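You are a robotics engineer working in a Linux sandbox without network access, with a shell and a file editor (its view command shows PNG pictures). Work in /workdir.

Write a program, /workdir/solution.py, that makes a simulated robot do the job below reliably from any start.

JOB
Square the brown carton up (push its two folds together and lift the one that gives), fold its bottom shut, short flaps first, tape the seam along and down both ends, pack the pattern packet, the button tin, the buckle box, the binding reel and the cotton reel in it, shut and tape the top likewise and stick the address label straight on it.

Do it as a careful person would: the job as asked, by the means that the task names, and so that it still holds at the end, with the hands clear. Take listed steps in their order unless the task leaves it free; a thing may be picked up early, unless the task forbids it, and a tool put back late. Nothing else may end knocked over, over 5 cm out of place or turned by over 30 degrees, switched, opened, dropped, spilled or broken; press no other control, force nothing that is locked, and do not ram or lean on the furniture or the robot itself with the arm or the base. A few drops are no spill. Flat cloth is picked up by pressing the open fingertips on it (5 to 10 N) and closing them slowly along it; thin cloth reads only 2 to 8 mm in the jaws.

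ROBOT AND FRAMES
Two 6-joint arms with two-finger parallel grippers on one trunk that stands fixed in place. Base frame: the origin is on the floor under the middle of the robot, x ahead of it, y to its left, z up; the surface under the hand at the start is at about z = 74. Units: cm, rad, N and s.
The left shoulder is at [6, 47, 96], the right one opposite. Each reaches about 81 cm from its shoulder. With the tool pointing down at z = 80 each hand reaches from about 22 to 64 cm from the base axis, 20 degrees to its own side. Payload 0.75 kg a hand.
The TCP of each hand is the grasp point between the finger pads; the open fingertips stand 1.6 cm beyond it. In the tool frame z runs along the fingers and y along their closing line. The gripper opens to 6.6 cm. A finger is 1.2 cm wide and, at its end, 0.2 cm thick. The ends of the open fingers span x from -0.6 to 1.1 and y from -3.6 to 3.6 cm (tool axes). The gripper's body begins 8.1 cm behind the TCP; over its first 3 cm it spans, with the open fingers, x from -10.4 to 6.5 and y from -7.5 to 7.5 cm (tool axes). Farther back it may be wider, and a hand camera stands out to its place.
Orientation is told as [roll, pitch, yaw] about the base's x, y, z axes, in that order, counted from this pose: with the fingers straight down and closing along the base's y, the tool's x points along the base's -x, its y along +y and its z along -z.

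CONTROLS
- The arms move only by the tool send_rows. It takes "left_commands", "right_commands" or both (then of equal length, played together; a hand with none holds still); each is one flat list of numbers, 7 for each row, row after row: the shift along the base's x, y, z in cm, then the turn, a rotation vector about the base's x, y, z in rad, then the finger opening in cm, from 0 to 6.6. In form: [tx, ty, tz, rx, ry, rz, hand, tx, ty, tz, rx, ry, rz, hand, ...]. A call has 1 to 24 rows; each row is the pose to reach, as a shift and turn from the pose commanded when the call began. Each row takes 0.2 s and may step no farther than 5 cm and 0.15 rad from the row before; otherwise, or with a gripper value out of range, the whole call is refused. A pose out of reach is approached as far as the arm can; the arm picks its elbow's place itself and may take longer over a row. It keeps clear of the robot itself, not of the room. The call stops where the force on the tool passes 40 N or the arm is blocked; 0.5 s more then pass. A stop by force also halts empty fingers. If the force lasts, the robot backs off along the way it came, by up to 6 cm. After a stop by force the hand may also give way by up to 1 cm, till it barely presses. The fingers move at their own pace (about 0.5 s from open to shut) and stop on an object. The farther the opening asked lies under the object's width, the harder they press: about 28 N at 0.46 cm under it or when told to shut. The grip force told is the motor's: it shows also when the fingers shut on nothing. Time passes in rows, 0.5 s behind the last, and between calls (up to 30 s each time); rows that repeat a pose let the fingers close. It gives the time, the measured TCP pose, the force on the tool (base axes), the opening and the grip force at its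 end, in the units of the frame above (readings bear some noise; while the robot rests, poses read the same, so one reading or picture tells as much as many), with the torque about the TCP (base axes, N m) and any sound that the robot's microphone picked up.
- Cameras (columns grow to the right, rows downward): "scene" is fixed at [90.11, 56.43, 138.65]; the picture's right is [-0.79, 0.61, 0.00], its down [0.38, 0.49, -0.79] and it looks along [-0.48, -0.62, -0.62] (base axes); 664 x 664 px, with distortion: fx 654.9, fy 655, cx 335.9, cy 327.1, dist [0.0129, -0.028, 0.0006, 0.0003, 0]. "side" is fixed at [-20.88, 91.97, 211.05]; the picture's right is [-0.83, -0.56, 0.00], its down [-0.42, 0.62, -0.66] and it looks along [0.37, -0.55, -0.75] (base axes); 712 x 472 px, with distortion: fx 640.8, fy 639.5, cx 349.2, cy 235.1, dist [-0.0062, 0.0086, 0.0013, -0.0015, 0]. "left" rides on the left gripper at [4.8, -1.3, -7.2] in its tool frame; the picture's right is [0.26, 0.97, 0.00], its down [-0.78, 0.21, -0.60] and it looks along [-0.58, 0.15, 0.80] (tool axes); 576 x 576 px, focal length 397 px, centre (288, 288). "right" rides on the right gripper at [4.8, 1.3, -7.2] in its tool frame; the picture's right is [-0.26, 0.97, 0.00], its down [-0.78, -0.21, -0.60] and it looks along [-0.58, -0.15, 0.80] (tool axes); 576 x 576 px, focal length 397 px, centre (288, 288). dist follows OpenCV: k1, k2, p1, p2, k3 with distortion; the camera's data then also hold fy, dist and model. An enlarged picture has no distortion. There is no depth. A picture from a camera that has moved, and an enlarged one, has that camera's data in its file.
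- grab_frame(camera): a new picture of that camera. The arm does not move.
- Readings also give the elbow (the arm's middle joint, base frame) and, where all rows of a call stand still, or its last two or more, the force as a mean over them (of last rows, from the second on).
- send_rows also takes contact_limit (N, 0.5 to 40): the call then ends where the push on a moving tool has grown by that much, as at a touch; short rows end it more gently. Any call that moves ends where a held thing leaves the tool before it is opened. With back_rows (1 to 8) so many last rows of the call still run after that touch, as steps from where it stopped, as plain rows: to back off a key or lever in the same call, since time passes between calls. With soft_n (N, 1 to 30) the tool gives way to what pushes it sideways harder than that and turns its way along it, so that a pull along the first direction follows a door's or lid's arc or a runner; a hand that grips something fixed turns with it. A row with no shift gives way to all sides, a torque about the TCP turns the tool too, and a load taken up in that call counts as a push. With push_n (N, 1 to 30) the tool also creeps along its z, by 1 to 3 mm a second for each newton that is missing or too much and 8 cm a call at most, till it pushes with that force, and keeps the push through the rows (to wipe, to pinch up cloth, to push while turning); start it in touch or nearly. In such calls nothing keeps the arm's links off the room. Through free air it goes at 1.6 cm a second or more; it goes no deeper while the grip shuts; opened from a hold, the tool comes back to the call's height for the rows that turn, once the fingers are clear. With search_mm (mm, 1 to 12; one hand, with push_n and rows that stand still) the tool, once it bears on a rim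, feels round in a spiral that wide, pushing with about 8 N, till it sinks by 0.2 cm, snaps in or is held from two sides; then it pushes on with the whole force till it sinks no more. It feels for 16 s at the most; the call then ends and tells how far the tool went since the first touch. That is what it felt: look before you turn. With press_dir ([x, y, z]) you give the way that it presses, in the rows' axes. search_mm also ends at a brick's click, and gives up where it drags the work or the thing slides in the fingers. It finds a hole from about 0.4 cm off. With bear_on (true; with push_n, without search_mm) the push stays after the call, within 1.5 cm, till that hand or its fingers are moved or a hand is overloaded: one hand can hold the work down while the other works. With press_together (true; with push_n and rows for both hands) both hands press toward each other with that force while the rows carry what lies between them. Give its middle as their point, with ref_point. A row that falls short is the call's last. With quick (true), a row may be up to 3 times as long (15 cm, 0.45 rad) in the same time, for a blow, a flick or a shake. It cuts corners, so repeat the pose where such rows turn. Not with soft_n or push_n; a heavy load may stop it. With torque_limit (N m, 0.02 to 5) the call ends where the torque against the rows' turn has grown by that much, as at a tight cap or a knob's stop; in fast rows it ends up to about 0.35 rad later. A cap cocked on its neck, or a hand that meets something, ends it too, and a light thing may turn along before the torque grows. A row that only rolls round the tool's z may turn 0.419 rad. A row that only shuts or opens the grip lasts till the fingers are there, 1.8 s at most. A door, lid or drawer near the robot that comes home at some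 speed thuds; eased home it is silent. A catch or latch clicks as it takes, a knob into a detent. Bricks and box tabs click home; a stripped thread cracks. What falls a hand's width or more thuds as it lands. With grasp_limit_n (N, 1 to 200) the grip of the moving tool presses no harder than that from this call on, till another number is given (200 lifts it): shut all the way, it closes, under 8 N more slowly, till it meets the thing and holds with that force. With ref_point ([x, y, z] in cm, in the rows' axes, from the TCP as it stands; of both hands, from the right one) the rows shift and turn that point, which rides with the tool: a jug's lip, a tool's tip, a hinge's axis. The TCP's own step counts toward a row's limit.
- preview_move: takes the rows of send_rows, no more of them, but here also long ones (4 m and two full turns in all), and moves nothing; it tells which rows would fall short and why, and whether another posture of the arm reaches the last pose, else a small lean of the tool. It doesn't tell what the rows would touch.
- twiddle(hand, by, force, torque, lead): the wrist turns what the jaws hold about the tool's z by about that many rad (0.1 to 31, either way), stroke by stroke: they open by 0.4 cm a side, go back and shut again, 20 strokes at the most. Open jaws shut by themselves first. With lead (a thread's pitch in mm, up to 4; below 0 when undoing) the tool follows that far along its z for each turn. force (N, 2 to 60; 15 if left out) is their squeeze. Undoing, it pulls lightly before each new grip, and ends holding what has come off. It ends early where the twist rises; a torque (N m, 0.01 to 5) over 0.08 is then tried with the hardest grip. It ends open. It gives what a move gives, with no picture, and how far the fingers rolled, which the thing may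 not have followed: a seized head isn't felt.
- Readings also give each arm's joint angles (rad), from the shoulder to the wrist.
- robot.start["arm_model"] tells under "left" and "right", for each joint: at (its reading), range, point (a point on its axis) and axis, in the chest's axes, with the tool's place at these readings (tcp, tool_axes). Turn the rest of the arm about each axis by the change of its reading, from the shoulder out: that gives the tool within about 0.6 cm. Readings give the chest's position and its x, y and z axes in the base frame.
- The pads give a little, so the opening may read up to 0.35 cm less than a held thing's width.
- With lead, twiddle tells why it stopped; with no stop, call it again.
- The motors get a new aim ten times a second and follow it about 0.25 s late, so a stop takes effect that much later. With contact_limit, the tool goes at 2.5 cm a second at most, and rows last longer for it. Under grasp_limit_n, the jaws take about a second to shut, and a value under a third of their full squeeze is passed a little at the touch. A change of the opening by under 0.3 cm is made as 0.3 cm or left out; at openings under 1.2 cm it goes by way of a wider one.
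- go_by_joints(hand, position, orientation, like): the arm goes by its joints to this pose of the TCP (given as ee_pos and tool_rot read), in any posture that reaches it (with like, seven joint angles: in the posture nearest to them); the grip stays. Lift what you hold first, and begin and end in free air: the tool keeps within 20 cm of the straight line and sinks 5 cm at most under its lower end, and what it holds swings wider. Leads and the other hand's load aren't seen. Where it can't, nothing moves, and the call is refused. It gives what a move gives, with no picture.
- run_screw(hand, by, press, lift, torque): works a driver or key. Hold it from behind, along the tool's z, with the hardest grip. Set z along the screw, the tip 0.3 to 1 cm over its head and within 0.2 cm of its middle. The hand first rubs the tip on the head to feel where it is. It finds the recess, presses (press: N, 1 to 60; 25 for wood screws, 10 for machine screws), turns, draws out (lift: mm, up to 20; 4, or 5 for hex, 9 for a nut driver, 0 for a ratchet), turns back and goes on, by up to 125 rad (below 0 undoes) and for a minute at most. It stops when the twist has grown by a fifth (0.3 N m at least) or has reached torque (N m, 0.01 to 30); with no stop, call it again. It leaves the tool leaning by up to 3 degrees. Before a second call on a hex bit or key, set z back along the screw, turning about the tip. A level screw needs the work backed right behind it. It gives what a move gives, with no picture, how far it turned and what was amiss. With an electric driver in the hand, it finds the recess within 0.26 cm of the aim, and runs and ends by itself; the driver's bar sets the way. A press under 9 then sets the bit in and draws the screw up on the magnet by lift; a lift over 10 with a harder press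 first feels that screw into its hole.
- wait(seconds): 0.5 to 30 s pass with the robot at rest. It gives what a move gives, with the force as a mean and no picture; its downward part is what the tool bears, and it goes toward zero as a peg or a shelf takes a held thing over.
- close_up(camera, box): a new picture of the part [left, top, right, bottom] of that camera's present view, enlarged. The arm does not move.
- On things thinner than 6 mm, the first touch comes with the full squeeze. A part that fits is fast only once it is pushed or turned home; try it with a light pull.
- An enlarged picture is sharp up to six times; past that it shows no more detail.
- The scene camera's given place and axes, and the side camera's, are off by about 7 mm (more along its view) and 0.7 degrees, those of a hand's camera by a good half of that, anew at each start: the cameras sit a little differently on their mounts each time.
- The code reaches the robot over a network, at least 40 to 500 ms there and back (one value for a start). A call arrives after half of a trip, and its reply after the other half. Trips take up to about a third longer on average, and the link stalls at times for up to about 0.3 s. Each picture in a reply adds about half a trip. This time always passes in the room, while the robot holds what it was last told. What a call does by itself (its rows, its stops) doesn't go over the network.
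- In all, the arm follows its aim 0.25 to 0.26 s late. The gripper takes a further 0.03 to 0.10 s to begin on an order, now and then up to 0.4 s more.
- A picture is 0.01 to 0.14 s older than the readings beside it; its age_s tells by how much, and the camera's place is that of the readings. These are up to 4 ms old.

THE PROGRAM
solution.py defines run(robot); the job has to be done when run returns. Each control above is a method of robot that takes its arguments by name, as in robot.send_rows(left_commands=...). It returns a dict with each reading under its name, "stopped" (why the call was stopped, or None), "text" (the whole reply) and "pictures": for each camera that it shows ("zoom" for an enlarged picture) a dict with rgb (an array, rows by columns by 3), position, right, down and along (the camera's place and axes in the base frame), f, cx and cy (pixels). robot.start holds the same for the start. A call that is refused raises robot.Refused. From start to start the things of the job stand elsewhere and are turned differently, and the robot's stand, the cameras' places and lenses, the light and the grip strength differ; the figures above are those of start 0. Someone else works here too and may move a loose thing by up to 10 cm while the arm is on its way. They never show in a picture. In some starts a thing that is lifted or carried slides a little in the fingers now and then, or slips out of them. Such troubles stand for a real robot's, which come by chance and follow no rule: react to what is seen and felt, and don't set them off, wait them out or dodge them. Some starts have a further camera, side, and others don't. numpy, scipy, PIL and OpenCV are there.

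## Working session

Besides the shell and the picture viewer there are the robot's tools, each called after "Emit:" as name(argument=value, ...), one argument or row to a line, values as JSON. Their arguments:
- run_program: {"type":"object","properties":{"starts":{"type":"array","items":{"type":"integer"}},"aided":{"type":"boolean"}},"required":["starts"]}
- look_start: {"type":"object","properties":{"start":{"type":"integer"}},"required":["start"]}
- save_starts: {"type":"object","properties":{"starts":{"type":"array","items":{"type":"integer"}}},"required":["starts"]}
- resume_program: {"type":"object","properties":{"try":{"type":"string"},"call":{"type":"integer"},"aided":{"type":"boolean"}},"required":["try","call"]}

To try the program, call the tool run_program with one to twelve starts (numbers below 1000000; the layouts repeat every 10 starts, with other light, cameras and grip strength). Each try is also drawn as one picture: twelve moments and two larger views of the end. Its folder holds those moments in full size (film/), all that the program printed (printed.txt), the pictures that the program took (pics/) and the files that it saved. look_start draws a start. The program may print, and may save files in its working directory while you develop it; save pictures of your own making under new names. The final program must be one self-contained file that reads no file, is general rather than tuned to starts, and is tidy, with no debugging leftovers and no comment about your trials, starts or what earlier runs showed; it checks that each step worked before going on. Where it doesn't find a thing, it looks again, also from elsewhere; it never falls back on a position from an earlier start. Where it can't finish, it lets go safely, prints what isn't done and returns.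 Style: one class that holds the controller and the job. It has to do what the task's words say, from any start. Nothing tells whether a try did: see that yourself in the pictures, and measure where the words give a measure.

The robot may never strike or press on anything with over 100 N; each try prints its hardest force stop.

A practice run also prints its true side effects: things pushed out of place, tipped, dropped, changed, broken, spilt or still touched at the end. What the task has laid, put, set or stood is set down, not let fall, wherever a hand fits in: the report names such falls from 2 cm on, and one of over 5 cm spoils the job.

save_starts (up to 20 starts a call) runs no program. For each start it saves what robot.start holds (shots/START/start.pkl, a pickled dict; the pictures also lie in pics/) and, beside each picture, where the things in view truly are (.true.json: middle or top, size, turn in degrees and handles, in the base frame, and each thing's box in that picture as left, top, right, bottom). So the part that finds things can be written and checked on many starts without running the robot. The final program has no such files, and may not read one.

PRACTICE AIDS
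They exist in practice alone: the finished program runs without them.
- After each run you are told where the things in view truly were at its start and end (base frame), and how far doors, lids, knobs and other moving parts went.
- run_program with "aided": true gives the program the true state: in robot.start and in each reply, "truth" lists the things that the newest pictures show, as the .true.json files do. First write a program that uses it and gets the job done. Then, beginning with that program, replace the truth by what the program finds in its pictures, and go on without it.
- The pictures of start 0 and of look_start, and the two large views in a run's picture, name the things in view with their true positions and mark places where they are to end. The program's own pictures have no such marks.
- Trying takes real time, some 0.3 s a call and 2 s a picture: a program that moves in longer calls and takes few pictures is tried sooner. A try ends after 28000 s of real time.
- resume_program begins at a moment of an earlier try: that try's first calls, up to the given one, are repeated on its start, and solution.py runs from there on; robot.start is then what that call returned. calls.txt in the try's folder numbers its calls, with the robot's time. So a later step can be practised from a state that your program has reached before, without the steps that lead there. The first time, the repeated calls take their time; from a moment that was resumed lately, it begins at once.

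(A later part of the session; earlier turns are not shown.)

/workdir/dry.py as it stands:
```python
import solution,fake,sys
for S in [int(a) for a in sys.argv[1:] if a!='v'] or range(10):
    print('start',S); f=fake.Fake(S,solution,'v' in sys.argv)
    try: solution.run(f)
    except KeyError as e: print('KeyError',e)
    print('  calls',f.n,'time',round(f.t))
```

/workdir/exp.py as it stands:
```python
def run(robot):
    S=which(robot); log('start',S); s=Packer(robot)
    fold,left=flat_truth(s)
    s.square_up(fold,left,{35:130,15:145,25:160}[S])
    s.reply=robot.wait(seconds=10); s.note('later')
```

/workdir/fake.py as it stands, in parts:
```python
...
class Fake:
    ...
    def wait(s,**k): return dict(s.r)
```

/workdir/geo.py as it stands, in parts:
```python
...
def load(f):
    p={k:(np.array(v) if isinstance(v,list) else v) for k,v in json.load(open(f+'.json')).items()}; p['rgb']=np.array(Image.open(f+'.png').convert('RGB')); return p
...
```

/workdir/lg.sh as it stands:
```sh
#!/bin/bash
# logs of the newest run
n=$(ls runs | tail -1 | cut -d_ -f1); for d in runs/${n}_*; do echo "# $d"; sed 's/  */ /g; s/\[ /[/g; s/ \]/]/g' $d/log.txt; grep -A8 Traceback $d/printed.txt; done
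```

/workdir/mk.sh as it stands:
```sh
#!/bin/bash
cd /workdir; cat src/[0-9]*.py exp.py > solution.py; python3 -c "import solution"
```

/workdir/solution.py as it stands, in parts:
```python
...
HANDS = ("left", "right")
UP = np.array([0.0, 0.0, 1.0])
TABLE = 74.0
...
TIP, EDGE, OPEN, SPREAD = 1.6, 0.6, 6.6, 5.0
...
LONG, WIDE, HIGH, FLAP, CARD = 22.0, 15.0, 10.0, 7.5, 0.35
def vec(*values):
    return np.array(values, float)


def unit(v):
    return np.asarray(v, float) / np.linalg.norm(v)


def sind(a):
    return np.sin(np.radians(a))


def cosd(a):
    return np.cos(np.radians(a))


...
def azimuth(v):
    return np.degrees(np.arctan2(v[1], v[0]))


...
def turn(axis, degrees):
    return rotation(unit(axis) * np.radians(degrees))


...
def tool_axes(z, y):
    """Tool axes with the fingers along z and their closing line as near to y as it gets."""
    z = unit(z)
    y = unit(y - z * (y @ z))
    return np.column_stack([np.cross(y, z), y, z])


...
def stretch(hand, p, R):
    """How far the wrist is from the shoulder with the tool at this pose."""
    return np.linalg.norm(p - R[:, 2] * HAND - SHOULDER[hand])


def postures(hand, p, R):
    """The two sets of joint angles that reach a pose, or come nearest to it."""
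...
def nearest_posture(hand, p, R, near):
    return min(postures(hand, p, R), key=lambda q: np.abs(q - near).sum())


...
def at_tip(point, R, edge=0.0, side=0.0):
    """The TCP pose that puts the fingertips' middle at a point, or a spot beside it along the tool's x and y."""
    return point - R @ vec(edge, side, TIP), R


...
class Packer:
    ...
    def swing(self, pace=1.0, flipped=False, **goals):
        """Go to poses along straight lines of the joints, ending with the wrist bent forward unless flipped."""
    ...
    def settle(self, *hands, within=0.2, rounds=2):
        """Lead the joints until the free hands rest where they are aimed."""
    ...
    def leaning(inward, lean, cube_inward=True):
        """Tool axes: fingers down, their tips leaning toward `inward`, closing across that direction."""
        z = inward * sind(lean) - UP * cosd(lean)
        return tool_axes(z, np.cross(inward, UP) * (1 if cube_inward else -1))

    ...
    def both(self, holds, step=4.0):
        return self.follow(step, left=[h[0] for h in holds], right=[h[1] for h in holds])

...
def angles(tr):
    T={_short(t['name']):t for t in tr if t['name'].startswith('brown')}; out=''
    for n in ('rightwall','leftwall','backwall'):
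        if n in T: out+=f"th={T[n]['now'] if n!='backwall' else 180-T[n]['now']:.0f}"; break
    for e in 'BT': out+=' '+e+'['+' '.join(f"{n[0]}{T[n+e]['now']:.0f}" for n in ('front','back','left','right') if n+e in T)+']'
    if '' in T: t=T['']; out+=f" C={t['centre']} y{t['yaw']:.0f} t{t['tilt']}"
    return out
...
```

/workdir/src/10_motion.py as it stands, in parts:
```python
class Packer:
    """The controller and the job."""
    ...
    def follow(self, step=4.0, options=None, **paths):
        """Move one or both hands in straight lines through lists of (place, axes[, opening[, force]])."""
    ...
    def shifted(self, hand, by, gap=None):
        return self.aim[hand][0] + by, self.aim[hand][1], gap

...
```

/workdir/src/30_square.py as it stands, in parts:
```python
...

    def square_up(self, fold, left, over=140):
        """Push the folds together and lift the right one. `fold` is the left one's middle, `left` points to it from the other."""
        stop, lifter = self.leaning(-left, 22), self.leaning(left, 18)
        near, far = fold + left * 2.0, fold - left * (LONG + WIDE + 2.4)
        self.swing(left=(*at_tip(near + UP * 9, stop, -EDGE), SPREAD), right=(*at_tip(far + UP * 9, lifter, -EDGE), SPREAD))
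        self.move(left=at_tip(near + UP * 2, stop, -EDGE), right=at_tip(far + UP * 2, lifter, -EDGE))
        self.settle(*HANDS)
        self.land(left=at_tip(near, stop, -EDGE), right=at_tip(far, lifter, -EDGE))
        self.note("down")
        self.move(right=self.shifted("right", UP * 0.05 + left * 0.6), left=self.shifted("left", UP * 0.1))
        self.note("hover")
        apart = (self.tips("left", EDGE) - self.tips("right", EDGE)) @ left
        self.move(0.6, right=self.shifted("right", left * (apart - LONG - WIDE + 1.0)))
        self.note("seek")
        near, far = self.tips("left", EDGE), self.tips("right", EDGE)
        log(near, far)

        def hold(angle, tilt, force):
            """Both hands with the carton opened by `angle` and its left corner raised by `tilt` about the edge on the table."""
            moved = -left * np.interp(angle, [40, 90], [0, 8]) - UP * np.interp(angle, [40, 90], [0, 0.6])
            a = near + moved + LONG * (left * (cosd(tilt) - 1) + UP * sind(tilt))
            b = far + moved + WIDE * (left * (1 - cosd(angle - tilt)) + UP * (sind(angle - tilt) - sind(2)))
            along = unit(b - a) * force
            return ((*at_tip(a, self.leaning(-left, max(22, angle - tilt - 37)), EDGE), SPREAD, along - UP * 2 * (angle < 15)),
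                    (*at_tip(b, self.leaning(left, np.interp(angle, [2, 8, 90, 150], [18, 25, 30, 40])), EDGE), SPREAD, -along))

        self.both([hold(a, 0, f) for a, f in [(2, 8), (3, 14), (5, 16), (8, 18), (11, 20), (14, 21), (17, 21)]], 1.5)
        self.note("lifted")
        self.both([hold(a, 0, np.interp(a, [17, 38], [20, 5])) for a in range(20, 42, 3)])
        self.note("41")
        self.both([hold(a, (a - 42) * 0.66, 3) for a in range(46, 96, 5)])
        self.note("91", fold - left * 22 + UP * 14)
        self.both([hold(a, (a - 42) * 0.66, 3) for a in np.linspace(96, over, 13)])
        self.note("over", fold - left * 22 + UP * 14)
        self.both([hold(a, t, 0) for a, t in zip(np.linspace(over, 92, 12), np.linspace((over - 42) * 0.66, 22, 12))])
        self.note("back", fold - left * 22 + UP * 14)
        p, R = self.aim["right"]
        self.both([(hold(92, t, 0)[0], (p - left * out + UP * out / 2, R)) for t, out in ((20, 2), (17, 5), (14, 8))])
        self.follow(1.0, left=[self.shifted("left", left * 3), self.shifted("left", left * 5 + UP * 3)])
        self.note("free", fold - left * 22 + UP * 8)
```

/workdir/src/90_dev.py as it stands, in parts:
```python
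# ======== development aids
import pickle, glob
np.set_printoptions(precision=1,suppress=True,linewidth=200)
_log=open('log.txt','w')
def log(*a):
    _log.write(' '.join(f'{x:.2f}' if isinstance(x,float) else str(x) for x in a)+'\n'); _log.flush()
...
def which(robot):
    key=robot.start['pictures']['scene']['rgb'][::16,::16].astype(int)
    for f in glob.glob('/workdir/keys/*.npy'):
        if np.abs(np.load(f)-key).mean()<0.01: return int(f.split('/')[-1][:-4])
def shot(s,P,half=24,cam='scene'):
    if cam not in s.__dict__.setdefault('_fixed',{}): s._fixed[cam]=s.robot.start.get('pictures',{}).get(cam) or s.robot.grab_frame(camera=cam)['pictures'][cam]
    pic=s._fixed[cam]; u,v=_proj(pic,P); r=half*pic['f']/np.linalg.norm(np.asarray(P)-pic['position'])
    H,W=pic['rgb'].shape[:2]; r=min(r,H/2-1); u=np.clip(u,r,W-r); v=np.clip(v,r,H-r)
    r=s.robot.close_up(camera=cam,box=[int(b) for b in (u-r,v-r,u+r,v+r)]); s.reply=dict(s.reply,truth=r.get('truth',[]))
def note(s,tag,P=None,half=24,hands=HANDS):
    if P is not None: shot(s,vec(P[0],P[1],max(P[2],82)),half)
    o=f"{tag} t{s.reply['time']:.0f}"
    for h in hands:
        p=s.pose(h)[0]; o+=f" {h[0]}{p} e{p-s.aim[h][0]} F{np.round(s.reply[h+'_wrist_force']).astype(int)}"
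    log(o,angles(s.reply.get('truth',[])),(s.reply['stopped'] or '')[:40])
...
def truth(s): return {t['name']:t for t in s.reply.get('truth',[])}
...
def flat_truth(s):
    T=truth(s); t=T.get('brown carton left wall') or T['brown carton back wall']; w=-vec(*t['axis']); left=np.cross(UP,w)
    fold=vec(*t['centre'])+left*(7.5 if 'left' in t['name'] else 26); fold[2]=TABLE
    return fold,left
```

View /workdir/runs/022_start15/film.png

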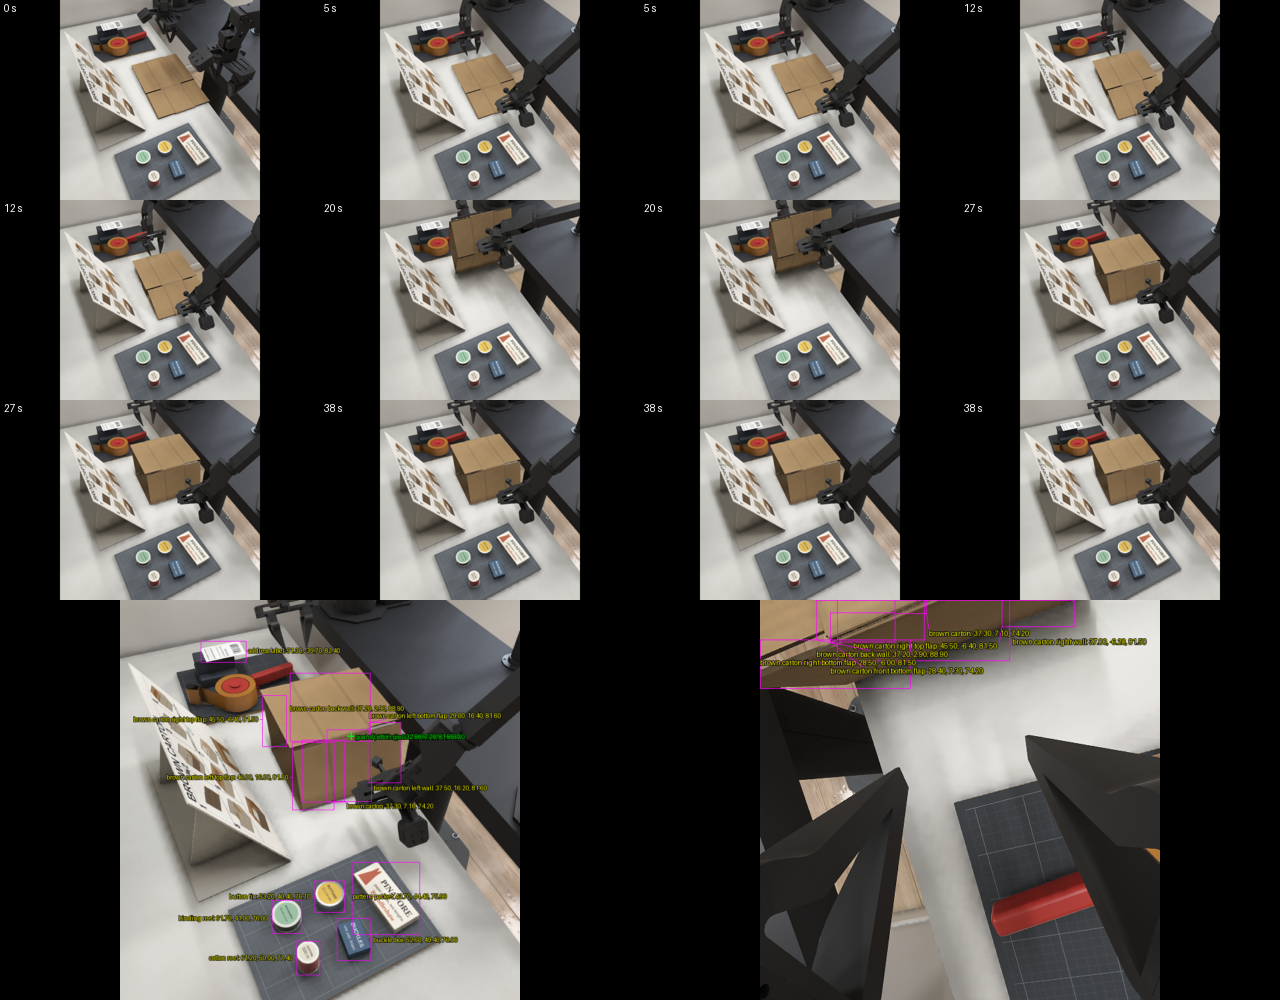

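```bash
cd /workdir && cat > src/40_turn.py <<'E'

    # ---------------------------------------------------------------- turning the carton over

    @staticmethod
    def clamp(middle, across, slant, half, gap, force=0.0, tilt=40):
        """Both hands on opposite walls, `half` from the middle along `across`, their fingers slanting toward `slant`."""
        holds = []
        for out in (across, -across):
            R = tool_axes(slant * sind(tilt) - out * cosd(tilt), np.cross(slant, out))
            holds.append((*at_tip(middle + out * half, R, -EDGE), gap, -out * force))
        return holds

    def roll(self, centre, across, half, held, place, heights, way=1):
        """Lift the carton between both hands, give it a quarter turn about `across` and set it down at (spot, azimuth)."""
        slant = turn(across, -45 * way) @ -UP
        spot, yaw = place[0], place[1] - azimuth(across)
        free = self.clamp(centre + held + UP * 6, across, slant, half + 4, OPEN)
        self.swing(left=free[0][:3], right=free[1][:3])
        self.both([self.clamp(centre + held, across, slant, half + 2.5, OPEN)])
        self.settle(*HANDS, within=0.4, rounds=1)
        self.both([self.clamp(centre + held, across, slant, half, OPEN, f) for f in (0, 5, 9)], 1.0)
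        self.note("clamped")

        def carried(f, height, out=0.0, force=9.0):
            R = turn(UP, yaw * f) @ turn(across, 90 * way * f)
            middle = centre + (spot - centre) * f
            middle[2] = TABLE + height
            return self.clamp(middle + R @ held, R @ across, R @ slant, half + out, OPEN, force)

        high = np.hypot(*heights) + 2
        self.both([carried(0, heights[0] + 3)] + [carried(f, np.interp(f, [0, 0.4, 1], [heights[0] + 4, high, high - 1])) for f in np.linspace(0, 1, 13)[1:]], 3)
        self.note("rolled")
        self.both([carried(1, heights[1] - 0.2)], 0.8)
        self.note("set")
        self.both([carried(1, heights[1] - 0.2, 0, 3), carried(1, heights[1], 1, 0), carried(1, heights[1] + 1, 4, 0)], 1.5)

    # ---------------------------------------------------------------- flaps

    def on_flap(self, hinge, out, angle, lean, radius=5.0, clear=0.0, gap=0.0, force=0.0):
        """Fingertips on the outer face of a flap that is folded in by `angle`."""
        along, normal = UP * cosd(angle) - out * sind(angle), out * cosd(angle) + UP * sind(angle)
        R = self.leaning(-out, lean, False)
        edge = -EDGE * np.clip((90 - lean - angle) / 10, -1, 1)
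        return (*at_tip(hinge + along * radius + normal * (CARD + clear), R, edge), gap, -normal * force)
E
cat >> src/90_dev.py <<'E'
def box_truth(s):
    """centre, a (toward the carton's left wall), t (toward its top), theta"""
    T=truth(s)
    for n in ('left','right','back'):
        w=T.get('brown carton %s wall'%n)
        if not w: continue
        c=vec(*w['centre']); k=unit(vec(*w['axis'])); d=unit(vec(*w['pivot'])-c); th=w['now']
        if n=='left': t=-k; d=turn(t,-1.3)@d; a=turn(t,th-180)@d; return c-a*11.18,a,t,th
        if n=='right': t=k; d=turn(t,-1.3)@-d; a=turn(t,th-180)@d; return c+a*11.18,a,t,th
        t=-k; th=180-th; a=turn(t,-0.9)@-d; return c-turn(t,180-th)@a*7.68,a,t,th
def look(s,P=(42,4,86)):
    shot(s,vec(*P),26); return box_truth(s)
E
python3 - <<'E'
import pickle,os
os.system('./mk.sh')
import solution as S
R=pickle.load(open('runs/022_start15/rec.pkl','rb'))
class X: pass
s=X()
for i in (-1,-4):
  tr=R[i][0]['truth']
  for n in ('left','right','back'):
    s.reply={'truth':[t for t in tr if t['name']=='brown carton %s wall'%n]}
    if s.reply['truth']: print(n,[S.np.round(x,2).tolist() for x in S.box_truth(s)], s.reply['truth'][0]['axis'],s.reply['truth'][0]['pivot'])
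E
```

```text
left [[37.36, 5.02, 81.59], [0.01, 1.0, 0.0], [1.0, -0.02, -0.0], 73.6] [-1.0, 0.02, 0.0] [37.4, 13.9, 88.8]
back [[37.19, 5.09, 81.54], [0.03, 1.0, 0.0], [1.0, -0.02, -0.0], 73.6] [-1.0, 0.02, 0.0] [36.9, -8.1, 88.7]
left [[37.78, -0.29, 90.99], [0.06, 0.54, 0.84], [1.0, -0.04, -0.05], 135.0] [-1.0, 0.04, 0.05] [38.8, 3.9, 107.7]
right [[37.1, -15.96, 87.15], [-0.01, -0.87, 0.49], [-1.0, 0.04, 0.05], 135.0] [-1.0, 0.04, 0.05] [36.9, -4.3, 74.4]
back [[37.86, -0.33, 90.93], [0.05, 0.52, 0.85], [1.0, -0.04, -0.05], 135.0] [-1.0, 0.04, 0.05] [37.5, -7.7, 89.0]
```

```bash
cd /workdir && sed -i "s/if n=='right': t=k;/if n=='right': t=-k;/" src/90_dev.py && python3 - <<'E'
s=open('src/30_square.py').read()
s=s.replace('def square_up(self, fold, left, over=140):','def square_up(self, fold, left, over=139, variant=0):')
s=s.replace('''        self.note("over", fold - left * 22 + UP * 14)
''','''        if variant == 1:
            self.reply = self.robot.wait(seconds=10)
        for _ in range(3 * (variant == 2)):
            self.both([hold(a, (a - 42) * 0.66, 3) for a in [*np.linspace(over, 100, 6), *np.linspace(100, over, 6)]])
        self.note("over", fold - left * 22 + UP * 14)
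''')
s=s.replace('''        self.note("91", fold - left * 22 + UP * 14)
''','').replace('''        self.note("back", fold - left * 22 + UP * 14)
''','').replace('''        self.note("down")
''','').replace('''        self.note("hover")
''','').replace('''        log(near, far)
''','').replace('''        self.note("41")
''','')
open('src/30_square.py','w').write(s)
E
cat > exp.py <<'E'
def run(robot):
    S=which(robot); log('start',S); s=Packer(robot)
    fold,left=flat_truth(s)
    s.square_up(fold,left,139,{35:0,15:1,25:2}[S])
    c,a,t,th=box_truth(s) if not hasattr(robot,'trace') else (vec(37.3,5,81.6),vec(0,1,0),vec(1,0,0),74)
    s.follow(left=[s.shifted('left',UP*6+a*2)],right=[s.shifted('right',-a*2)])
    spot=vec(42,2,74)
    s.roll(c,a,11.35,UP*3,(spot,90),(7.85,12.6))
    s.note('stood',spot+UP*14)
    c,a,t,th=box_truth(s) if not hasattr(robot,'trace') else (spot+UP*12.6,vec(0,1,0),-UP,78)
    log(c,a,t,th)
    a=unit(a*vec(1,1,0)); n=np.cross(-UP,a); o=a*sind(th)+n*cosd(th); rim=c+UP*4.7
    def sh(angle,lean,**k): return [s.on_flap(rim+a*11*g,o*g,angle,lean,**k) for g in (1,-1)]
    s.both([sh(0,50,clear=3)])
    s.settle(*HANDS,rounds=1)
    s.both([sh(p,np.interp(p,[0,90,140],[50,30,25]),force=2) for p in range(0,91,10)],1.5); s.note('90',spot+UP*18)
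    s.both([sh(p,np.interp(p,[0,90,140],[50,30,25]),force=3) for p in range(100,151,10)],1.5); s.note('150',spot+UP*18)
    s.both([sh(p,30) for p in (120,100,80,60)]+[sh(50,35,clear=7)],1.5); s.note('free',spot+UP*18)
E
./mk.sh; python3 dry.py 15
```

```text
start 15
  call 1 square_up:284  r: w59.4 room0.36 q4 0.76 jump0.09 q=[0.74, 0.4, 1.79, 0.34, 0.76, 2.1]
  call 17 both:278  l: w51.5 room0.09 q4 0.57 jump5.87 q=[0.38, 0.76, 1.31, 1.08, 1.51, -1.19] r: w52.9 room0.14 q4 0.40 jump5.75 q=[0.45, 0.81, 1.21, 1.11, 1.47, -1.11]
  calls 23 time 55
```

```bash
cd /workdir && cat > t6.py <<'E'
from solution import *
np.set_printoptions(precision=2)
def show(h,poses):
    q=postures(h,*poses[0][:2])[0]
    for p in poses:
        q=nearest_posture(h,p[0],p[1],q); print(h[0],q,round(stretch(h,p[0],p[1]),1))
if __name__=='__main__':
  Y=vec(0,1,0)
  for tilt in (40,25):
    print(tilt)
    show('left',[Packer.clamp(vec(38+4*f,5,85+5*f),Y,turn(Y,-45+90*f)@-UP,11.35,OPEN,0,tilt)[0] for f in np.linspace(0,1,7)])
E
python3 t6.py
```

```text
40
l [0.55 0.33 2.44 2.51 0.78 2.47] 26.4
l [0.49 0.28 2.33 2.04 0.63 3.08] 29.4
l [ 0.43  0.29  2.18  1.54  0.68 -2.56] 33.1
l [ 0.38  0.34  2.03  1.24  0.85 -2.1 ] 37.0
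l [ 0.35  0.42  1.86  1.09  1.07 -1.77] 40.9
l [ 0.32  0.53  1.69  1.04  1.28 -1.52] 44.5
l [ 0.29  0.64  1.53  1.05  1.49 -1.29] 47.6
25
l [0.4  0.49 2.36 2.19 1.08 2.56] 28.5
l [0.37 0.44 2.28 1.97 0.99 2.99] 30.5
l [ 0.34  0.42  2.19  1.74  0.98 -2.85] 33.0
l [ 0.31  0.44  2.08  1.55  1.04 -2.45] 35.7
l [ 0.29  0.49  1.96  1.41  1.15 -2.09] 38.5
l [ 0.27  0.54  1.85  1.34  1.27 -1.78] 41.1
l [ 0.25  0.61  1.74  1.31  1.4  -1.5 ] 43.4
```

```bash
cd /workdir && python3 - <<'E'
s=open('src/40_turn.py').read()
s=s.replace("force=0.0, tilt=40","force=0.0, tilt=42").replace("np.cross(slant, out))\n            holds.append((*at_tip(middle + out * half, R, -EDGE)","np.cross(out, slant))\n            holds.append((*at_tip(middle + out * half, R, EDGE)")
s=s.replace("self.leaning(-out, lean, False)","self.leaning(-out, lean)").replace("edge = -EDGE * np","edge = EDGE * np")
open('src/40_turn.py','w').write(s)
E
./mk.sh; python3 dry.py 15
```

```text
start 15
  call 1 square_up:284  r: w59.4 room0.36 q4 0.76 jump0.09 q=[0.74, 0.4, 1.79, 0.34, 0.76, 2.1]
  call 17 both:278  l: w52.0 room0.46 q4 0.53 jump0.45 q=[0.39, 0.77, 1.28, 1.05, 1.53, 1.98] r: w53.5 room0.19 q4 0.35 jump0.61 q=[0.46, 0.82, 1.18, 1.08, 1.49, 2.06]
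  calls 23 time 53
```

```bash
cd /workdir && sed -i 's/force=0.0, tilt=42/force=0.0, tilt=35/' src/40_turn.py && ./mk.sh; python3 dry.py 15
```

```text
start 15
  call 1 square_up:284  r: w59.4 room0.36 q4 0.76 jump0.09 q=[0.74, 0.4, 1.79, 0.34, 0.76, 2.1]
  call 17 both:278  l: w50.0 room0.49 q4 0.70 jump0.36 q=[0.37, 0.73, 1.4, 1.16, 1.46, 1.88] r: w51.4 room0.40 q4 0.53 jump0.40 q=[0.44, 0.78, 1.31, 1.19, 1.42, 1.95]
  calls 23 time 53
```

Emit:
run_program(
  starts=[15,25,35],
  aided=true,
)

```text
start 15: the program ran to its end; ended at 65 s after 33 calls; force stops 0; side effects: none; picture: runs/023_start15/film.png
truly, at the start (base frame, cm): brown carton middle [37.2, 15.5, 74.2], turned -90.0 degrees; pattern packet middle [43.7, 44.4, 75.9], turned 98.0 degrees; brown carton inside top [32.7, 15.5, 81.8], turned -90.0 degrees; button tin middle [53.2, 40.4, 76.1], turned 94.0 degrees; buckle box middle [52.6, 49.4, 76.0], turned 86.0 degrees; binding reel middle [61.7, 41.0, 76.0], turned 94.0 degrees; cotton reel middle [61.2, 50.0, 77.4], turned 94.0 degrees; address label middle [51.3, -39.7, 82.4], turned -91.0 degrees; brown carton back wall middle [37.1, 0.5, 75.1], turned to 178.0 degrees (shut 90.0, open 0.0); brown carton back bottom flap middle [28.2, 0.5, 75.1], turned to 0.0 degrees (shut 90.0, open 0.0); brown carton back top flap middle [46.0, 0.4, 75.1], turned to 0.0 degrees (shut 90.0, open 0.0); brown carton front bottom flap middle [28.3, 15.5, 74.2], turned to 0.0 degrees (shut 90.0, open 0.0); brown carton left wall middle [37.2, 19.0, 74.8], turned to 2.0 degrees (shut 90.0, open 0.0); brown carton front top flap middle [46.1, 15.4, 74.2], turned to 0.0 degrees (shut 90.0, open 0.0); brown carton left bottom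 flap middle [28.7, 19.0, 74.8], turned to 0.0 degrees (shut 90.0, open 0.0); brown carton left top flap middle [45.7, 18.9, 74.8], turned to 0.0 degrees (shut 90.0, open 0.0)
truly, at the end (base frame, cm): brown carton middle [39.3, 17.9, 74.2], turned -76.0 degrees; pattern packet middle [43.7, 44.4, 75.9], turned 98.0 degrees; brown carton inside top [35.0, 16.9, 81.8], turned -76.0 degrees; button tin middle [53.2, 40.4, 76.1], turned 94.0 degrees; buckle box middle [52.6, 49.4, 76.0], turned 86.0 degrees; binding reel middle [61.7, 41.0, 76.0], turned 94.0 degrees; cotton reel middle [61.2, 50.0, 77.4], turned 94.0 degrees; address label middle [51.3, -39.7, 82.4], turned -91.0 degrees; brown carton back wall middle [41.6, 8.4, 85.8], turned to 131.2 degrees (shut 90.0, open 0.0); brown carton back top flap middle [50.3, 10.5, 85.8], turned to 0.1 degrees (shut 90.0, open 0.0); brown carton back bottom flap middle [33.0, 6.2, 85.8], turned to 0.1 degrees (shut 90.0, open 0.0); brown carton left wall middle [37.8, 24.0, 80.1], turned to 48.8 degrees (shut 90.0, open 0.0); brown carton left top flap middle [46.1, 26.0, 80.1], turned to 0.0 degrees (shut 90.0, open 0.0); brown carton right wall middle [43.1, 2.3, 79.9], turned to 48.8 degrees (shut 90.0, open 0.0); brown carton right bottom flap middle [34.9, 0.3, 79.9], turned to -0.0 degrees (shut 90.0, open 0.0); brown carton left bottom flap middle [29.6, 21.9, 80.1], turned to 0.0 degrees (shut 90.0, open 0.0)
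truly, parts that move: brown carton back wall turns from 90 (shut) to 0 (open) degrees: 178 at the start, 45 to 178 on the way, 131.2 at the end; brown carton back bottom flap turns from 90 (shut) to 0 (open) degrees: 0 at the start, 0 to 0.1 on the way, 0.1 at the end; brown carton back top flap turns from 90 (shut) to 0 (open) degrees: 0 at the start, 0 to 0.1 on the way, 0.1 at the end; brown carton front bottom flap turns from 90 (shut) to 0 (open) degrees: 0 at the start, 0 to 0.1 on the way, 0.1 at the end; brown carton left wall turns from 90 (shut) to 0 (open) degrees: 2 at the start, 2 to 135 on the way, 48.8 at the end; brown carton front top flap turns from 90 (shut) to 0 (open) degrees: 0 at the start, 0 to 0.6 on the way, 0.5 at the end; brown carton left bottom flap turns from 90 (shut) to 0 (open) degrees: 0 at the start, 0 to 0 on the way, 0 at the end; brown carton left top flap turns from 90 (shut) to 0 (open) degrees: 0 at the start, 0 to 0 on the way, 0 at the end

start 25: the program ran to its end; ended at 78 s after 36 calls; force stops 0; side effects: none; picture: runs/023_start25/film.png
truly, at the start (base frame, cm): brown carton middle [37.2, 15.5, 74.2], turned -90.0 degrees; pattern packet middle [43.7, 44.4, 75.9], turned 98.0 degrees; brown carton inside top [32.7, 15.5, 81.8], turned -90.0 degrees; button tin middle [53.1, 40.5, 76.1], turned 94.0 degrees; buckle box middle [52.6, 49.5, 76.0], turned 86.0 degrees; binding reel middle [61.7, 41.0, 76.0], turned 94.0 degrees; cotton reel middle [61.2, 50.0, 77.4], turned 94.0 degrees; address label middle [51.3, -39.7, 82.4], turned -91.0 degrees; brown carton back wall middle [37.1, 0.5, 75.1], turned to 178.0 degrees (shut 90.0, open 0.0); brown carton back bottom flap middle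 [28.2, 0.6, 75.1], turned to 0.0 degrees (shut 90.0, open 0.0); brown carton back top flap middle [46.0, 0.4, 75.1], turned to 0.0 degrees (shut 90.0, open 0.0); brown carton front bottom flap middle [28.3, 15.5, 74.2], turned to 0.0 degrees (shut 90.0, open 0.0); brown carton left wall middle [37.2, 19.0, 74.8], turned to 2.0 degrees (shut 90.0, open 0.0); brown carton front top flap middle [46.1, 15.4, 74.2], turned to 0.0 degrees (shut 90.0, open 0.0); brown carton left bottom flap middle [28.7, 19.1, 74.8], turned to 0.0 degrees (shut 90.0, open 0.0); brown carton left top flap middle [45.7, 18.9, 74.8], turned to 0.0 degrees (shut 90.0, open 0.0)
truly, at the end (base frame, cm): brown carton middle [39.1, 19.3, 74.2], turned -76.0 degrees; pattern packet middle [43.7, 44.4, 75.9], turned 98.0 degrees; brown carton inside top [34.7, 18.2, 81.8], turned -76.0 degrees; button tin middle [53.1, 40.5, 76.1], turned 94.0 degrees; buckle box middle [52.6, 49.5, 76.0], turned 86.0 degrees; binding reel middle [61.7, 41.0, 76.0], turned 94.0 degrees; cotton reel middle [61.2, 50.0, 77.4], turned 94.0 degrees; address label middle [51.3, -39.7, 82.4], turned -91.0 degrees; brown carton back wall middle [41.6, 9.2, 85.4], turned to 133.9 degrees (shut 90.0, open 0.0); brown carton back top flap middle [50.2, 11.4, 85.4], turned to 0.1 degrees (shut 90.0, open 0.0); brown carton back bottom flap middle [33.0, 7.0, 85.4], turned to 0.1 degrees (shut 90.0, open 0.0); brown carton left wall middle [37.6, 25.0, 79.9], turned to 46.1 degrees (shut 90.0, open 0.0); brown carton right wall middle [43.1, 3.5, 79.6], turned to 46.1 degrees (shut 90.0, open 0.0); brown carton left top flap middle [45.8, 27.1, 79.9], turned to 0.0 degrees (shut 90.0, open 0.0); brown carton right top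 flap middle [51.3, 5.6, 79.6], turned to 0.0 degrees (shut 90.0, open 0.0); brown carton left bottom flap middle [29.4, 23.0, 79.9], turned to 0.0 degrees (shut 90.0, open 0.0)
truly, parts that move: brown carton back wall turns from 90 (shut) to 0 (open) degrees: 178 at the start, 45 to 178 on the way, 133.9 at the end; brown carton back bottom flap turns from 90 (shut) to 0 (open) degrees: 0 at the start, 0 to 0.1 on the way, 0.1 at the end; brown carton back top flap turns from 90 (shut) to 0 (open) degrees: 0 at the start, 0 to 0.1 on the way, 0.1 at the end; brown carton front bottom flap turns from 90 (shut) to 0 (open) degrees: 0 at the start, 0 to 0.1 on the way, 0 at the end; brown carton left wall turns from 90 (shut) to 0 (open) degrees: 2 at the start, 2 to 135 on the way, 46.1 at the end; brown carton front top flap turns from 90 (shut) to 0 (open) degrees: 0 at the start, 0 to 0.6 on the way, 0.4 at the end; brown carton left bottom flap turns from 90 (shut) to 0 (open) degrees: 0 at the start, 0 to 0 on the way, 0 at the end; brown carton left top flap turns from 90 (shut) to 0 (open) degrees: 0 at the start, 0 to 0 on the way, 0 at the end

start 35: the program ran to its end; ended at 60 s after 33 calls; force stops 0; side effects: none; picture: runs/023_start35/film.png
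truly, at the start (base frame, cm): brown carton middle [37.2, 15.5, 74.2], turned -90.0 degrees; pattern packet middle [43.7, 44.4, 75.9], turned 98.0 degrees; brown carton inside top [32.7, 15.5, 81.8], turned -90.0 degrees; button tin middle [53.2, 40.4, 76.1], turned 94.0 degrees; buckle box middle [52.6, 49.4, 76.0], turned 86.0 degrees; binding reel middle [61.7, 41.0, 76.0], turned 94.0 degrees; cotton reel middle [61.2, 50.0, 77.4], turned 94.0 degrees; address label middle [51.3, -39.7, 82.4], turned -91.0 degrees; brown carton back bottom flap middle [28.2, 0.5, 75.1], turned to 0.0 degrees (shut 90.0, open 0.0); brown carton back wall middle [37.1, 0.5, 75.1], turned to 178.0 degrees (shut 90.0, open 0.0); brown carton back top flap middle [46.0, 0.4, 75.1], turned to 0.0 degrees (shut 90.0, open 0.0); brown carton front bottom flap middle [28.3, 15.5, 74.2], turned to 0.0 degrees (shut 90.0, open 0.0); brown carton left bottom flap middle [28.7, 19.0, 74.8], turned to 0.0 degrees (shut 90.0, open 0.0); brown carton left wall middle [37.2, 19.0, 74.8], turned to 2.0 degrees (shut 90.0, open 0.0); brown carton front top flap middle [46.1, 15.4, 74.2], turned to 0.0 degrees (shut 90.0, open 0.0); brown carton left top flap middle [45.7, 18.9, 74.8], turned to 0.0 degrees (shut 90.0, open 0.0)
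truly, at the end (base frame, cm): brown carton middle [37.8, 19.0, 74.2], turned -78.0 degrees; pattern packet middle [43.7, 44.4, 75.9], turned 98.0 degrees; brown carton inside top [33.5, 18.1, 81.8], turned -78.0 degrees; button tin middle [53.2, 40.4, 76.1], turned 94.0 degrees; buckle box middle [52.6, 49.4, 76.0], turned 86.0 degrees; binding reel middle [61.7, 41.0, 76.0], turned 94.0 degrees; cotton reel middle [61.2, 50.0, 77.4], turned 94.0 degrees; address label middle [51.3, -39.7, 82.4], turned -91.0 degrees; brown carton back wall middle [40.0, 8.6, 85.1], turned to 135.4 degrees (shut 90.0, open 0.0); brown carton back top flap middle [48.7, 10.4, 85.1], turned to 0.2 degrees (shut 90.0, open 0.0); brown carton back bottom flap middle [31.4, 6.7, 85.1], turned to 0.1 degrees (shut 90.0, open 0.0); brown carton left wall middle [36.6, 24.7, 79.8], turned to 44.6 degrees (shut 90.0, open 0.0); brown carton left top flap middle [44.9, 26.4, 79.8], turned to 0.0 degrees (shut 90.0, open 0.0); brown carton right wall middle [41.2, 2.9, 79.5], turned to 44.6 degrees (shut 90.0, open 0.0); brown carton right top flap middle [49.6, 4.7, 79.5], turned to 0.0 degrees (shut 90.0, open 0.0); brown carton left bottom flap middle [28.3, 22.9, 79.8], turned to 0.0 degrees (shut 90.0, open 0.0)
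truly, parts that move: brown carton back bottom flap turns from 90 (shut) to 0 (open) degrees: 0 at the start, 0 to 0.1 on the way, 0.1 at the end; brown carton back wall turns from 90 (shut) to 0 (open) degrees: 178 at the start, 45 to 178 on the way, 135.4 at the end; brown carton back top flap turns from 90 (shut) to 0 (open) degrees: 0 at the start, 0 to 0.2 on the way, 0.2 at the end; brown carton front bottom flap turns from 90 (shut) to 0 (open) degrees: 0 at the start, 0 to 0.1 on the way, 0.1 at the end; brown carton left bottom flap turns from 90 (shut) to 0 (open) degrees: 0 at the start, 0 to 0 on the way, 0 at the end; brown carton left wall turns from 90 (shut) to 0 (open) degrees: 2 at the start, 2 to 135 on the way, 44.6 at the end; brown carton front top flap turns from 90 (shut) to 0 (open) degrees: 0 at the start, 0 to 0.9 on the way, 0.7 at the end; brown carton left top flap turns from 90 (shut) to 0 (open) degrees: 0 at the start, 0 to 0 on the way, 0 at the end
```

```bash
cd /workdir && ./lg.sh | cut -c1-220 | grep -v "^seek\|^lifted"
```

```text
# runs/023_start15
start 15
over t30 l[37.1 9.8 93.9] e[0.1 0.9 -0.8] F[-4 12 2] r[37.4 -9.2 89.2] e[0.1 -0.9 0.5] F[-2 -10 2] th=135 B[b0 l0] T[b0 l0 r0] C=[37.5, 1.9, 83.3] y-92 t57 
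free t37 l[36.9 25.5 82.7] e[-0.3 -0.1 -0.4] F[5 -3 -5] r[37.1 -17.3 92.9] e[-0.1 0. 0.3] F[5 6 -1] th=80 B[f-0 l0] T[f0 l0 r0] C=[37.5, 6.9, 74.2] y-91 t0 
clamped t45 l[36.3 16.8 85.1] e[-0.7 -1.2 0.2] F[-3 4 4] r[36. -6.9 85.2] e[-0.9 1.1 0.3] F[-3 -5 2] th=54 B[f0 b0 l0] T[f0 l0 r0] C=[38.7, 6.9, 77.9] y-79 t20 
rolled t49 l[43.2 13. 89.8] e[-2.1 -2. -0.4] F[-7 3 4] r[43.1 -10.1 89.2] e[-2.2 0.9 -1.] F[-10 -4 2] th=47 B[b0 l0] T[f0 b0 l0 r0] C=[38.5, 9.8, 74.2] y-83 t0 
set t50 l[43.1 13. 86.5] e[-2.2 -2. -0.2] F[-5 0 4] r[43.2 -10.1 86.2] e[-2.1 0.9 -0.5] F[-1 -1 2] th=30 B[b0 l0] T[f0 b0 l0 r0] C=[38.0, 12.4, 74.2] y-80 t0 
stood t53 l[44.6 18.9 86.4] e[-0.7 -0.1 -1.5] F[9 -3 -4] r[44.7 -16. 86.1] e[-0.6 -1. -1.8] F[10 4 -4] th=30 B[f0 l0] T[f0 b0 l0] C=[39.5, 18.0, 74.2] y-76 t0 
[42. 2. 86.6] [0. 1. 0.] [-0. -0. -1.] 78
90 t58 l[40.4 8.7 93.5] e[-0.6 0.3 0.1] F[-6 7 0] r[42.2 -5. 92.6] e[-0.8 -0.6 -0.8] F[-8 -8 -1] th=49 B[f0 b0 l0] T[b0 l0 r0] C=[39.3, 17.9, 74.2] y-76 t0 
150 t60 l[41.4 10.8 89.4] e[-0. 0.4 0.6] F[0 0 2] r[41.8 -6.9 88.] e[-0.7 -0.5 -0.8] F[4 5 0] th=49 B[f0 b0 l0] T[b0 l0 r0] C=[39.3, 17.9, 74.2] y-76 t0 
free t64 l[41.9 14.6 101.1] e[-0.6 -0.4 -0.2] F[7 -6 0] r[41.1 -10.6 100.8] e[-0.5 0.4 -0.5] F[7 6 0] th=49 B[b0 l0] T[f0 b0 l0 r0] C=[39.3, 17.9, 74.2] y-76 t0 
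# runs/023_start25
start 25
over t35 l[36.9 10.1 93.6] e[-0.1 1.1 -1.1] F[-7 11 1] r[37. -8.9 89.2] e[-0.2 -0.9 0.5] F[-6 -12 2] th=135 B[b0 l0 r-0] T[b0 l0] C=[37.4, 2.1, 83.2] y-91 t56 
free t43 l[37. 25.6 82.6] e[-0.1 -0.2 -0.5] F[5 -3 -6] r[36.8 -17.1 92.7] e[-0.2 0. 0.1] F[6 4 -2] th=79 B[f0 l0 r-0] T[f0 l0] C=[37.4, 7.2, 74.2] y-90 t0 
clamped t54 l[36.2 16.9 85.] e[-0.8 -1.1 0.1] F[-2 4 4] r[36.1 -6.9 85.1] e[-0.9 1.1 0.2] F[-3 -6 2] th=54 B[f0 b0 l0 r-0] T[f0 l0] C=[39.0, 7.0, 77.8] y-79 t20 
rolled t58 l[43.2 13.2 89.7] e[-2.1 -1.8 -0.5] F[-8 2 3] r[43.3 -10.2 89.1] e[-2. 0.8 -1.1] F[-10 -4 2] th=44 B[b0 l0 r-0] T[f0 b0 l0] C=[38.4, 11.7, 74.2] y-84 t0 
set t60 l[43.2 13.2 86.4] e[-2.1 -1.8 -0.3] F[-6 1 5] r[43.5 -10.1 86.2] e[-1.8 0.9 -0.6] F[1 1 3] th=29 B[f0 l0 r-0] T[f0 b0 l0] C=[37.9, 14.0, 74.2] y-81 t0 
stood t62 l[44.5 19.1 86.4] e[-0.8 0.1 -1.5] F[9 -4 -4] r[44.9 -16. 86.] e[-0.5 -1. -1.9] F[10 3 -4] th=29 B[f0 l0] T[f0 b0 l0] C=[39.2, 19.3, 74.2] y-76 t0 
[42. 2. 86.6] [0. 1. 0.] [-0. -0. -1.] 78
90 t70 l[40.4 8.8 93.5] e[-0.6 0.4 0.1] F[-6 6 -1] r[42.2 -4.8 92.6] e[-0.8 -0.5 -0.7] F[-7 -7 -1] th=46 B[f0 b0 l0 r-0] T[b0 l0] C=[39.1, 19.3, 74.2] y-76 t0 
150 t72 l[41.4 10.9 89.1] e[-0.1 0.5 0.3] F[1 -2 2] r[41.9 -6.9 87.9] e[-0.6 -0.5 -0.9] F[5 4 0] th=46 B[f0 b0 l0 r-0] T[b0 l0] C=[39.1, 19.3, 74.2] y-76 t0 
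free t77 l[42. 14.8 100.9] e[-0.4 -0.2 -0.4] F[5 -4 -1] r[41.2 -10.5 100.9] e[-0.4 0.5 -0.4] F[7 6 2] th=46 B[b0 l0 r-0] T[f0 b0 l0] C=[39.1, 19.3, 74.2] y-76 t0 
# runs/023_start35
start 35
over t22 l[36.7 10.1 94.] e[-0.3 1. -0.7] F[-7 13 4] r[36.9 -8.9 89.2] e[-0.1 -0.9 0.5] F[-5 -11 2] th=135 B[f0 b0 l0] T[b0 l0 r0] C=[37.1, 2.2, 83.4] y-93 t57 
free t30 l[36.8 25.8 82.7] e[-0.3 -0. -0.5] F[5 -3 -4] r[36.5 -17.2 92.6] e[-0.3 -0. 0.1] F[5 4 -2] th=74 B[f0 l0] T[f1 l0 r0] C=[37.1, 7.5, 74.2] y-91 t0 
clamped t38 l[36. 16.9 85.1] e[-0.9 -1.2 0.2] F[-4 4 2] r[36.1 -6.8 85.2] e[-0.8 1.2 0.3] F[-2 -5 3] th=53 B[f0 b0 l0] T[f1 l0 r0] C=[38.9, 7.4, 77.7] y-77 t19 
rolled t42 l[43. 12.9 90.] e[-2.3 -2.1 -0.2] F[-8 2 4] r[43.4 -9.7 89.3] e[-1.9 1.3 -0.8] F[-11 -4 1] th=46 B[b0 l0] T[f1 b0 l0 r0] C=[37.2, 12.8, 74.2] y-89 t0 
set t44 l[43. 12.9 86.6] e[-2.3 -2.1 -0.1] F[-7 2 4] r[43.5 -9.6 86.4] e[-1.8 1.4 -0.3] F[2 1 3] th=29 B[b0 l0] T[f1 b0 l0 r0] C=[36.9, 14.8, 74.2] y-86 t0 
stood t46 l[44.6 18.8 86.5] e[-0.7 -0.2 -1.4] F[8 -4 -4] r[45. -15.5 86.1] e[-0.3 -0.5 -1.8] F[9 4 -5] th=29 B[l0] T[f1 b0 l0 r0] C=[37.8, 19.0, 74.2] y-78 t0 
[42. 2. 86.6] [0. 1. 0.] [-0. -0. -1.] 78
90 t53 l[40.4 8.8 93.4] e[-0.6 0.4 0.] F[-6 6 0] r[42.2 -5. 92.6] e[-0.8 -0.7 -0.7] F[-7 -8 -1] th=45 B[b0 l0] T[f1 b0 l0 r0] C=[37.8, 19.0, 74.2] y-78 t0 
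150 t55 l[41.2 10.8 89.2] e[-0.3 0.5 0.3] F[0 -1 2] r[42. -7. 88.2] e[-0.6 -0.6 -0.7] F[4 3 1] th=45 B[b0 l0] T[f1 b0 l0 r0] C=[37.8, 19.0, 74.2] y-78 t0 
free t60 l[42. 14.8 101.] e[-0.4 -0.2 -0.3] F[8 -5 1] r[41.1 -10.6 100.8] e[-0.5 0.4 -0.5] F[8 7 1] th=45 B[b0 l0] T[f1 b0 l0 r0] C=[37.8, 19.0, 74.2] y-78 t0 
```

```bash
cd /workdir; ls runs/023_start35/film runs/023_start35/pics; sed -n 14,22p runs/023_start35/calls.txt; python3 - <<'E'
import pickle,numpy as np
import solution as S
R=pickle.load(open('runs/023_start35/rec.pkl','rb'))
for i,(r,rows,pl,kw) in enumerate(R[11:19]):
    print(round(r['time']),r['left_ee_pos'],r['right_ee_pos'],S.angles(r['truth']))
E
```

```text
runs/023_start35/film:
00_0s.png
01_6s.png
02_11s.png
03_19s.png
04_26s.png
05_31s.png
06_31s.png
07_36s.png
08_42s.png
09_49s.png
10_55s.png
11_60s.png

runs/023_start35/pics:
000_left.json
000_left.png
000_right.json
000_right.png
000_scene.json
000_scene.png
000_side.json
000_side.png
015_zoom.json
015_zoom.png
020_zoom.json
020_zoom.png
032_zoom.json
032_zoom.png
037_zoom.json
037_zoom.png
040_zoom.json
040_zoom.png
042_zoom.json
042_zoom.png
14 27.1 s send_rows
15 29.5 s send_rows
16 29.7 s close_up
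17 31.1 s send_rows
18 34.0 s send_rows
19 35.2 s send_rows
20 36.2 s send_rows
21 38.3 s send_rows
22 42.2 s send_rows
26 [36.81, 19.68, 83.52] [36.58, -9.73, 88.81] th=74 B[f0 b0 l0] T[b0 l0 r0] C=[37.1, 7.5, 74.2] y-91 t0
27 [36.96, 20.82, 80.41] [36.6, -17.16, 92.64] th=74 B[f0 b0 l0] T[f1 l0 r0] C=[37.1, 7.5, 74.2] y-91 t0
30 [36.84, 25.77, 82.65] [36.52, -17.21, 92.6] th=74 B[f0 l0] T[f1 l0 r0] C=[37.1, 7.5, 74.2] y-91 t0
31 [36.61, 27.84, 88.44] [36.51, -19.24, 92.72] th=74 B[b0 l0] T[b0 l0 r0] C=[37.1, 7.5, 74.2] y-91 t0
34 [37.04, 22.2, 90.68] [37.0, -12.23, 91.83] th=74 B[f0 b0 l0] T[b0 l0 r0] C=[37.1, 7.5, 74.2] y-91 t0
35 [36.82, 20.94, 84.92] [36.53, -11.22, 85.44] th=74 B[f0 b0 l0] T[b0 l0 r0] C=[37.1, 7.5, 74.2] y-91 t0
36 [36.94, 20.56, 84.9] [36.82, -10.37, 84.84] th=74 B[f0 b0 l0] T[b0 l0 r0] C=[37.1, 7.5, 74.2] y-91 t0
38 [36.05, 16.85, 85.07] [36.15, -6.81, 85.18] th=53 B[f0 b0 l0] T[f1 l0 r0] C=[38.9, 7.4, 77.7] y-77 t19
```

```bash
cd /workdir && python3 - <<'E'
s=open('src/30_square.py').read()
a=s.index("        if variant == 1:"); b=s.index('        self.note("over"')
s=s[:a]+'''        for _ in range(2):
            self.reply = self.robot.wait(seconds=variant / 2)
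'''+s[b:]
open('src/30_square.py','w').write(s)
s=open('exp.py').read()
s=s.replace("{35:0,15:1,25:2}","{35:22,15:32,25:50}").replace("not hasattr(robot,'trace')","not DRY")
open('exp.py','w').write(s)
s=open('dry.py').read()
s=s.replace("import solution,fake,sys\n","import solution,fake,sys\nsolution.DRY=True\n")
open('dry.py','w').write(s)
s=open('src/90_dev.py').read()
s=s.replace("import pickle, glob\n","import pickle, glob\nDRY=False\n")
s=s.replace("    o=f\"{tag} t{s.reply['time']:.0f}\"","    if DRY: return\n    o=f\"{tag} t{s.reply['time']:.0f}\"")
open('src/90_dev.py','w').write(s)
E
./mk.sh; python3 dry.py 15 | wc -l
```

```text
4
```

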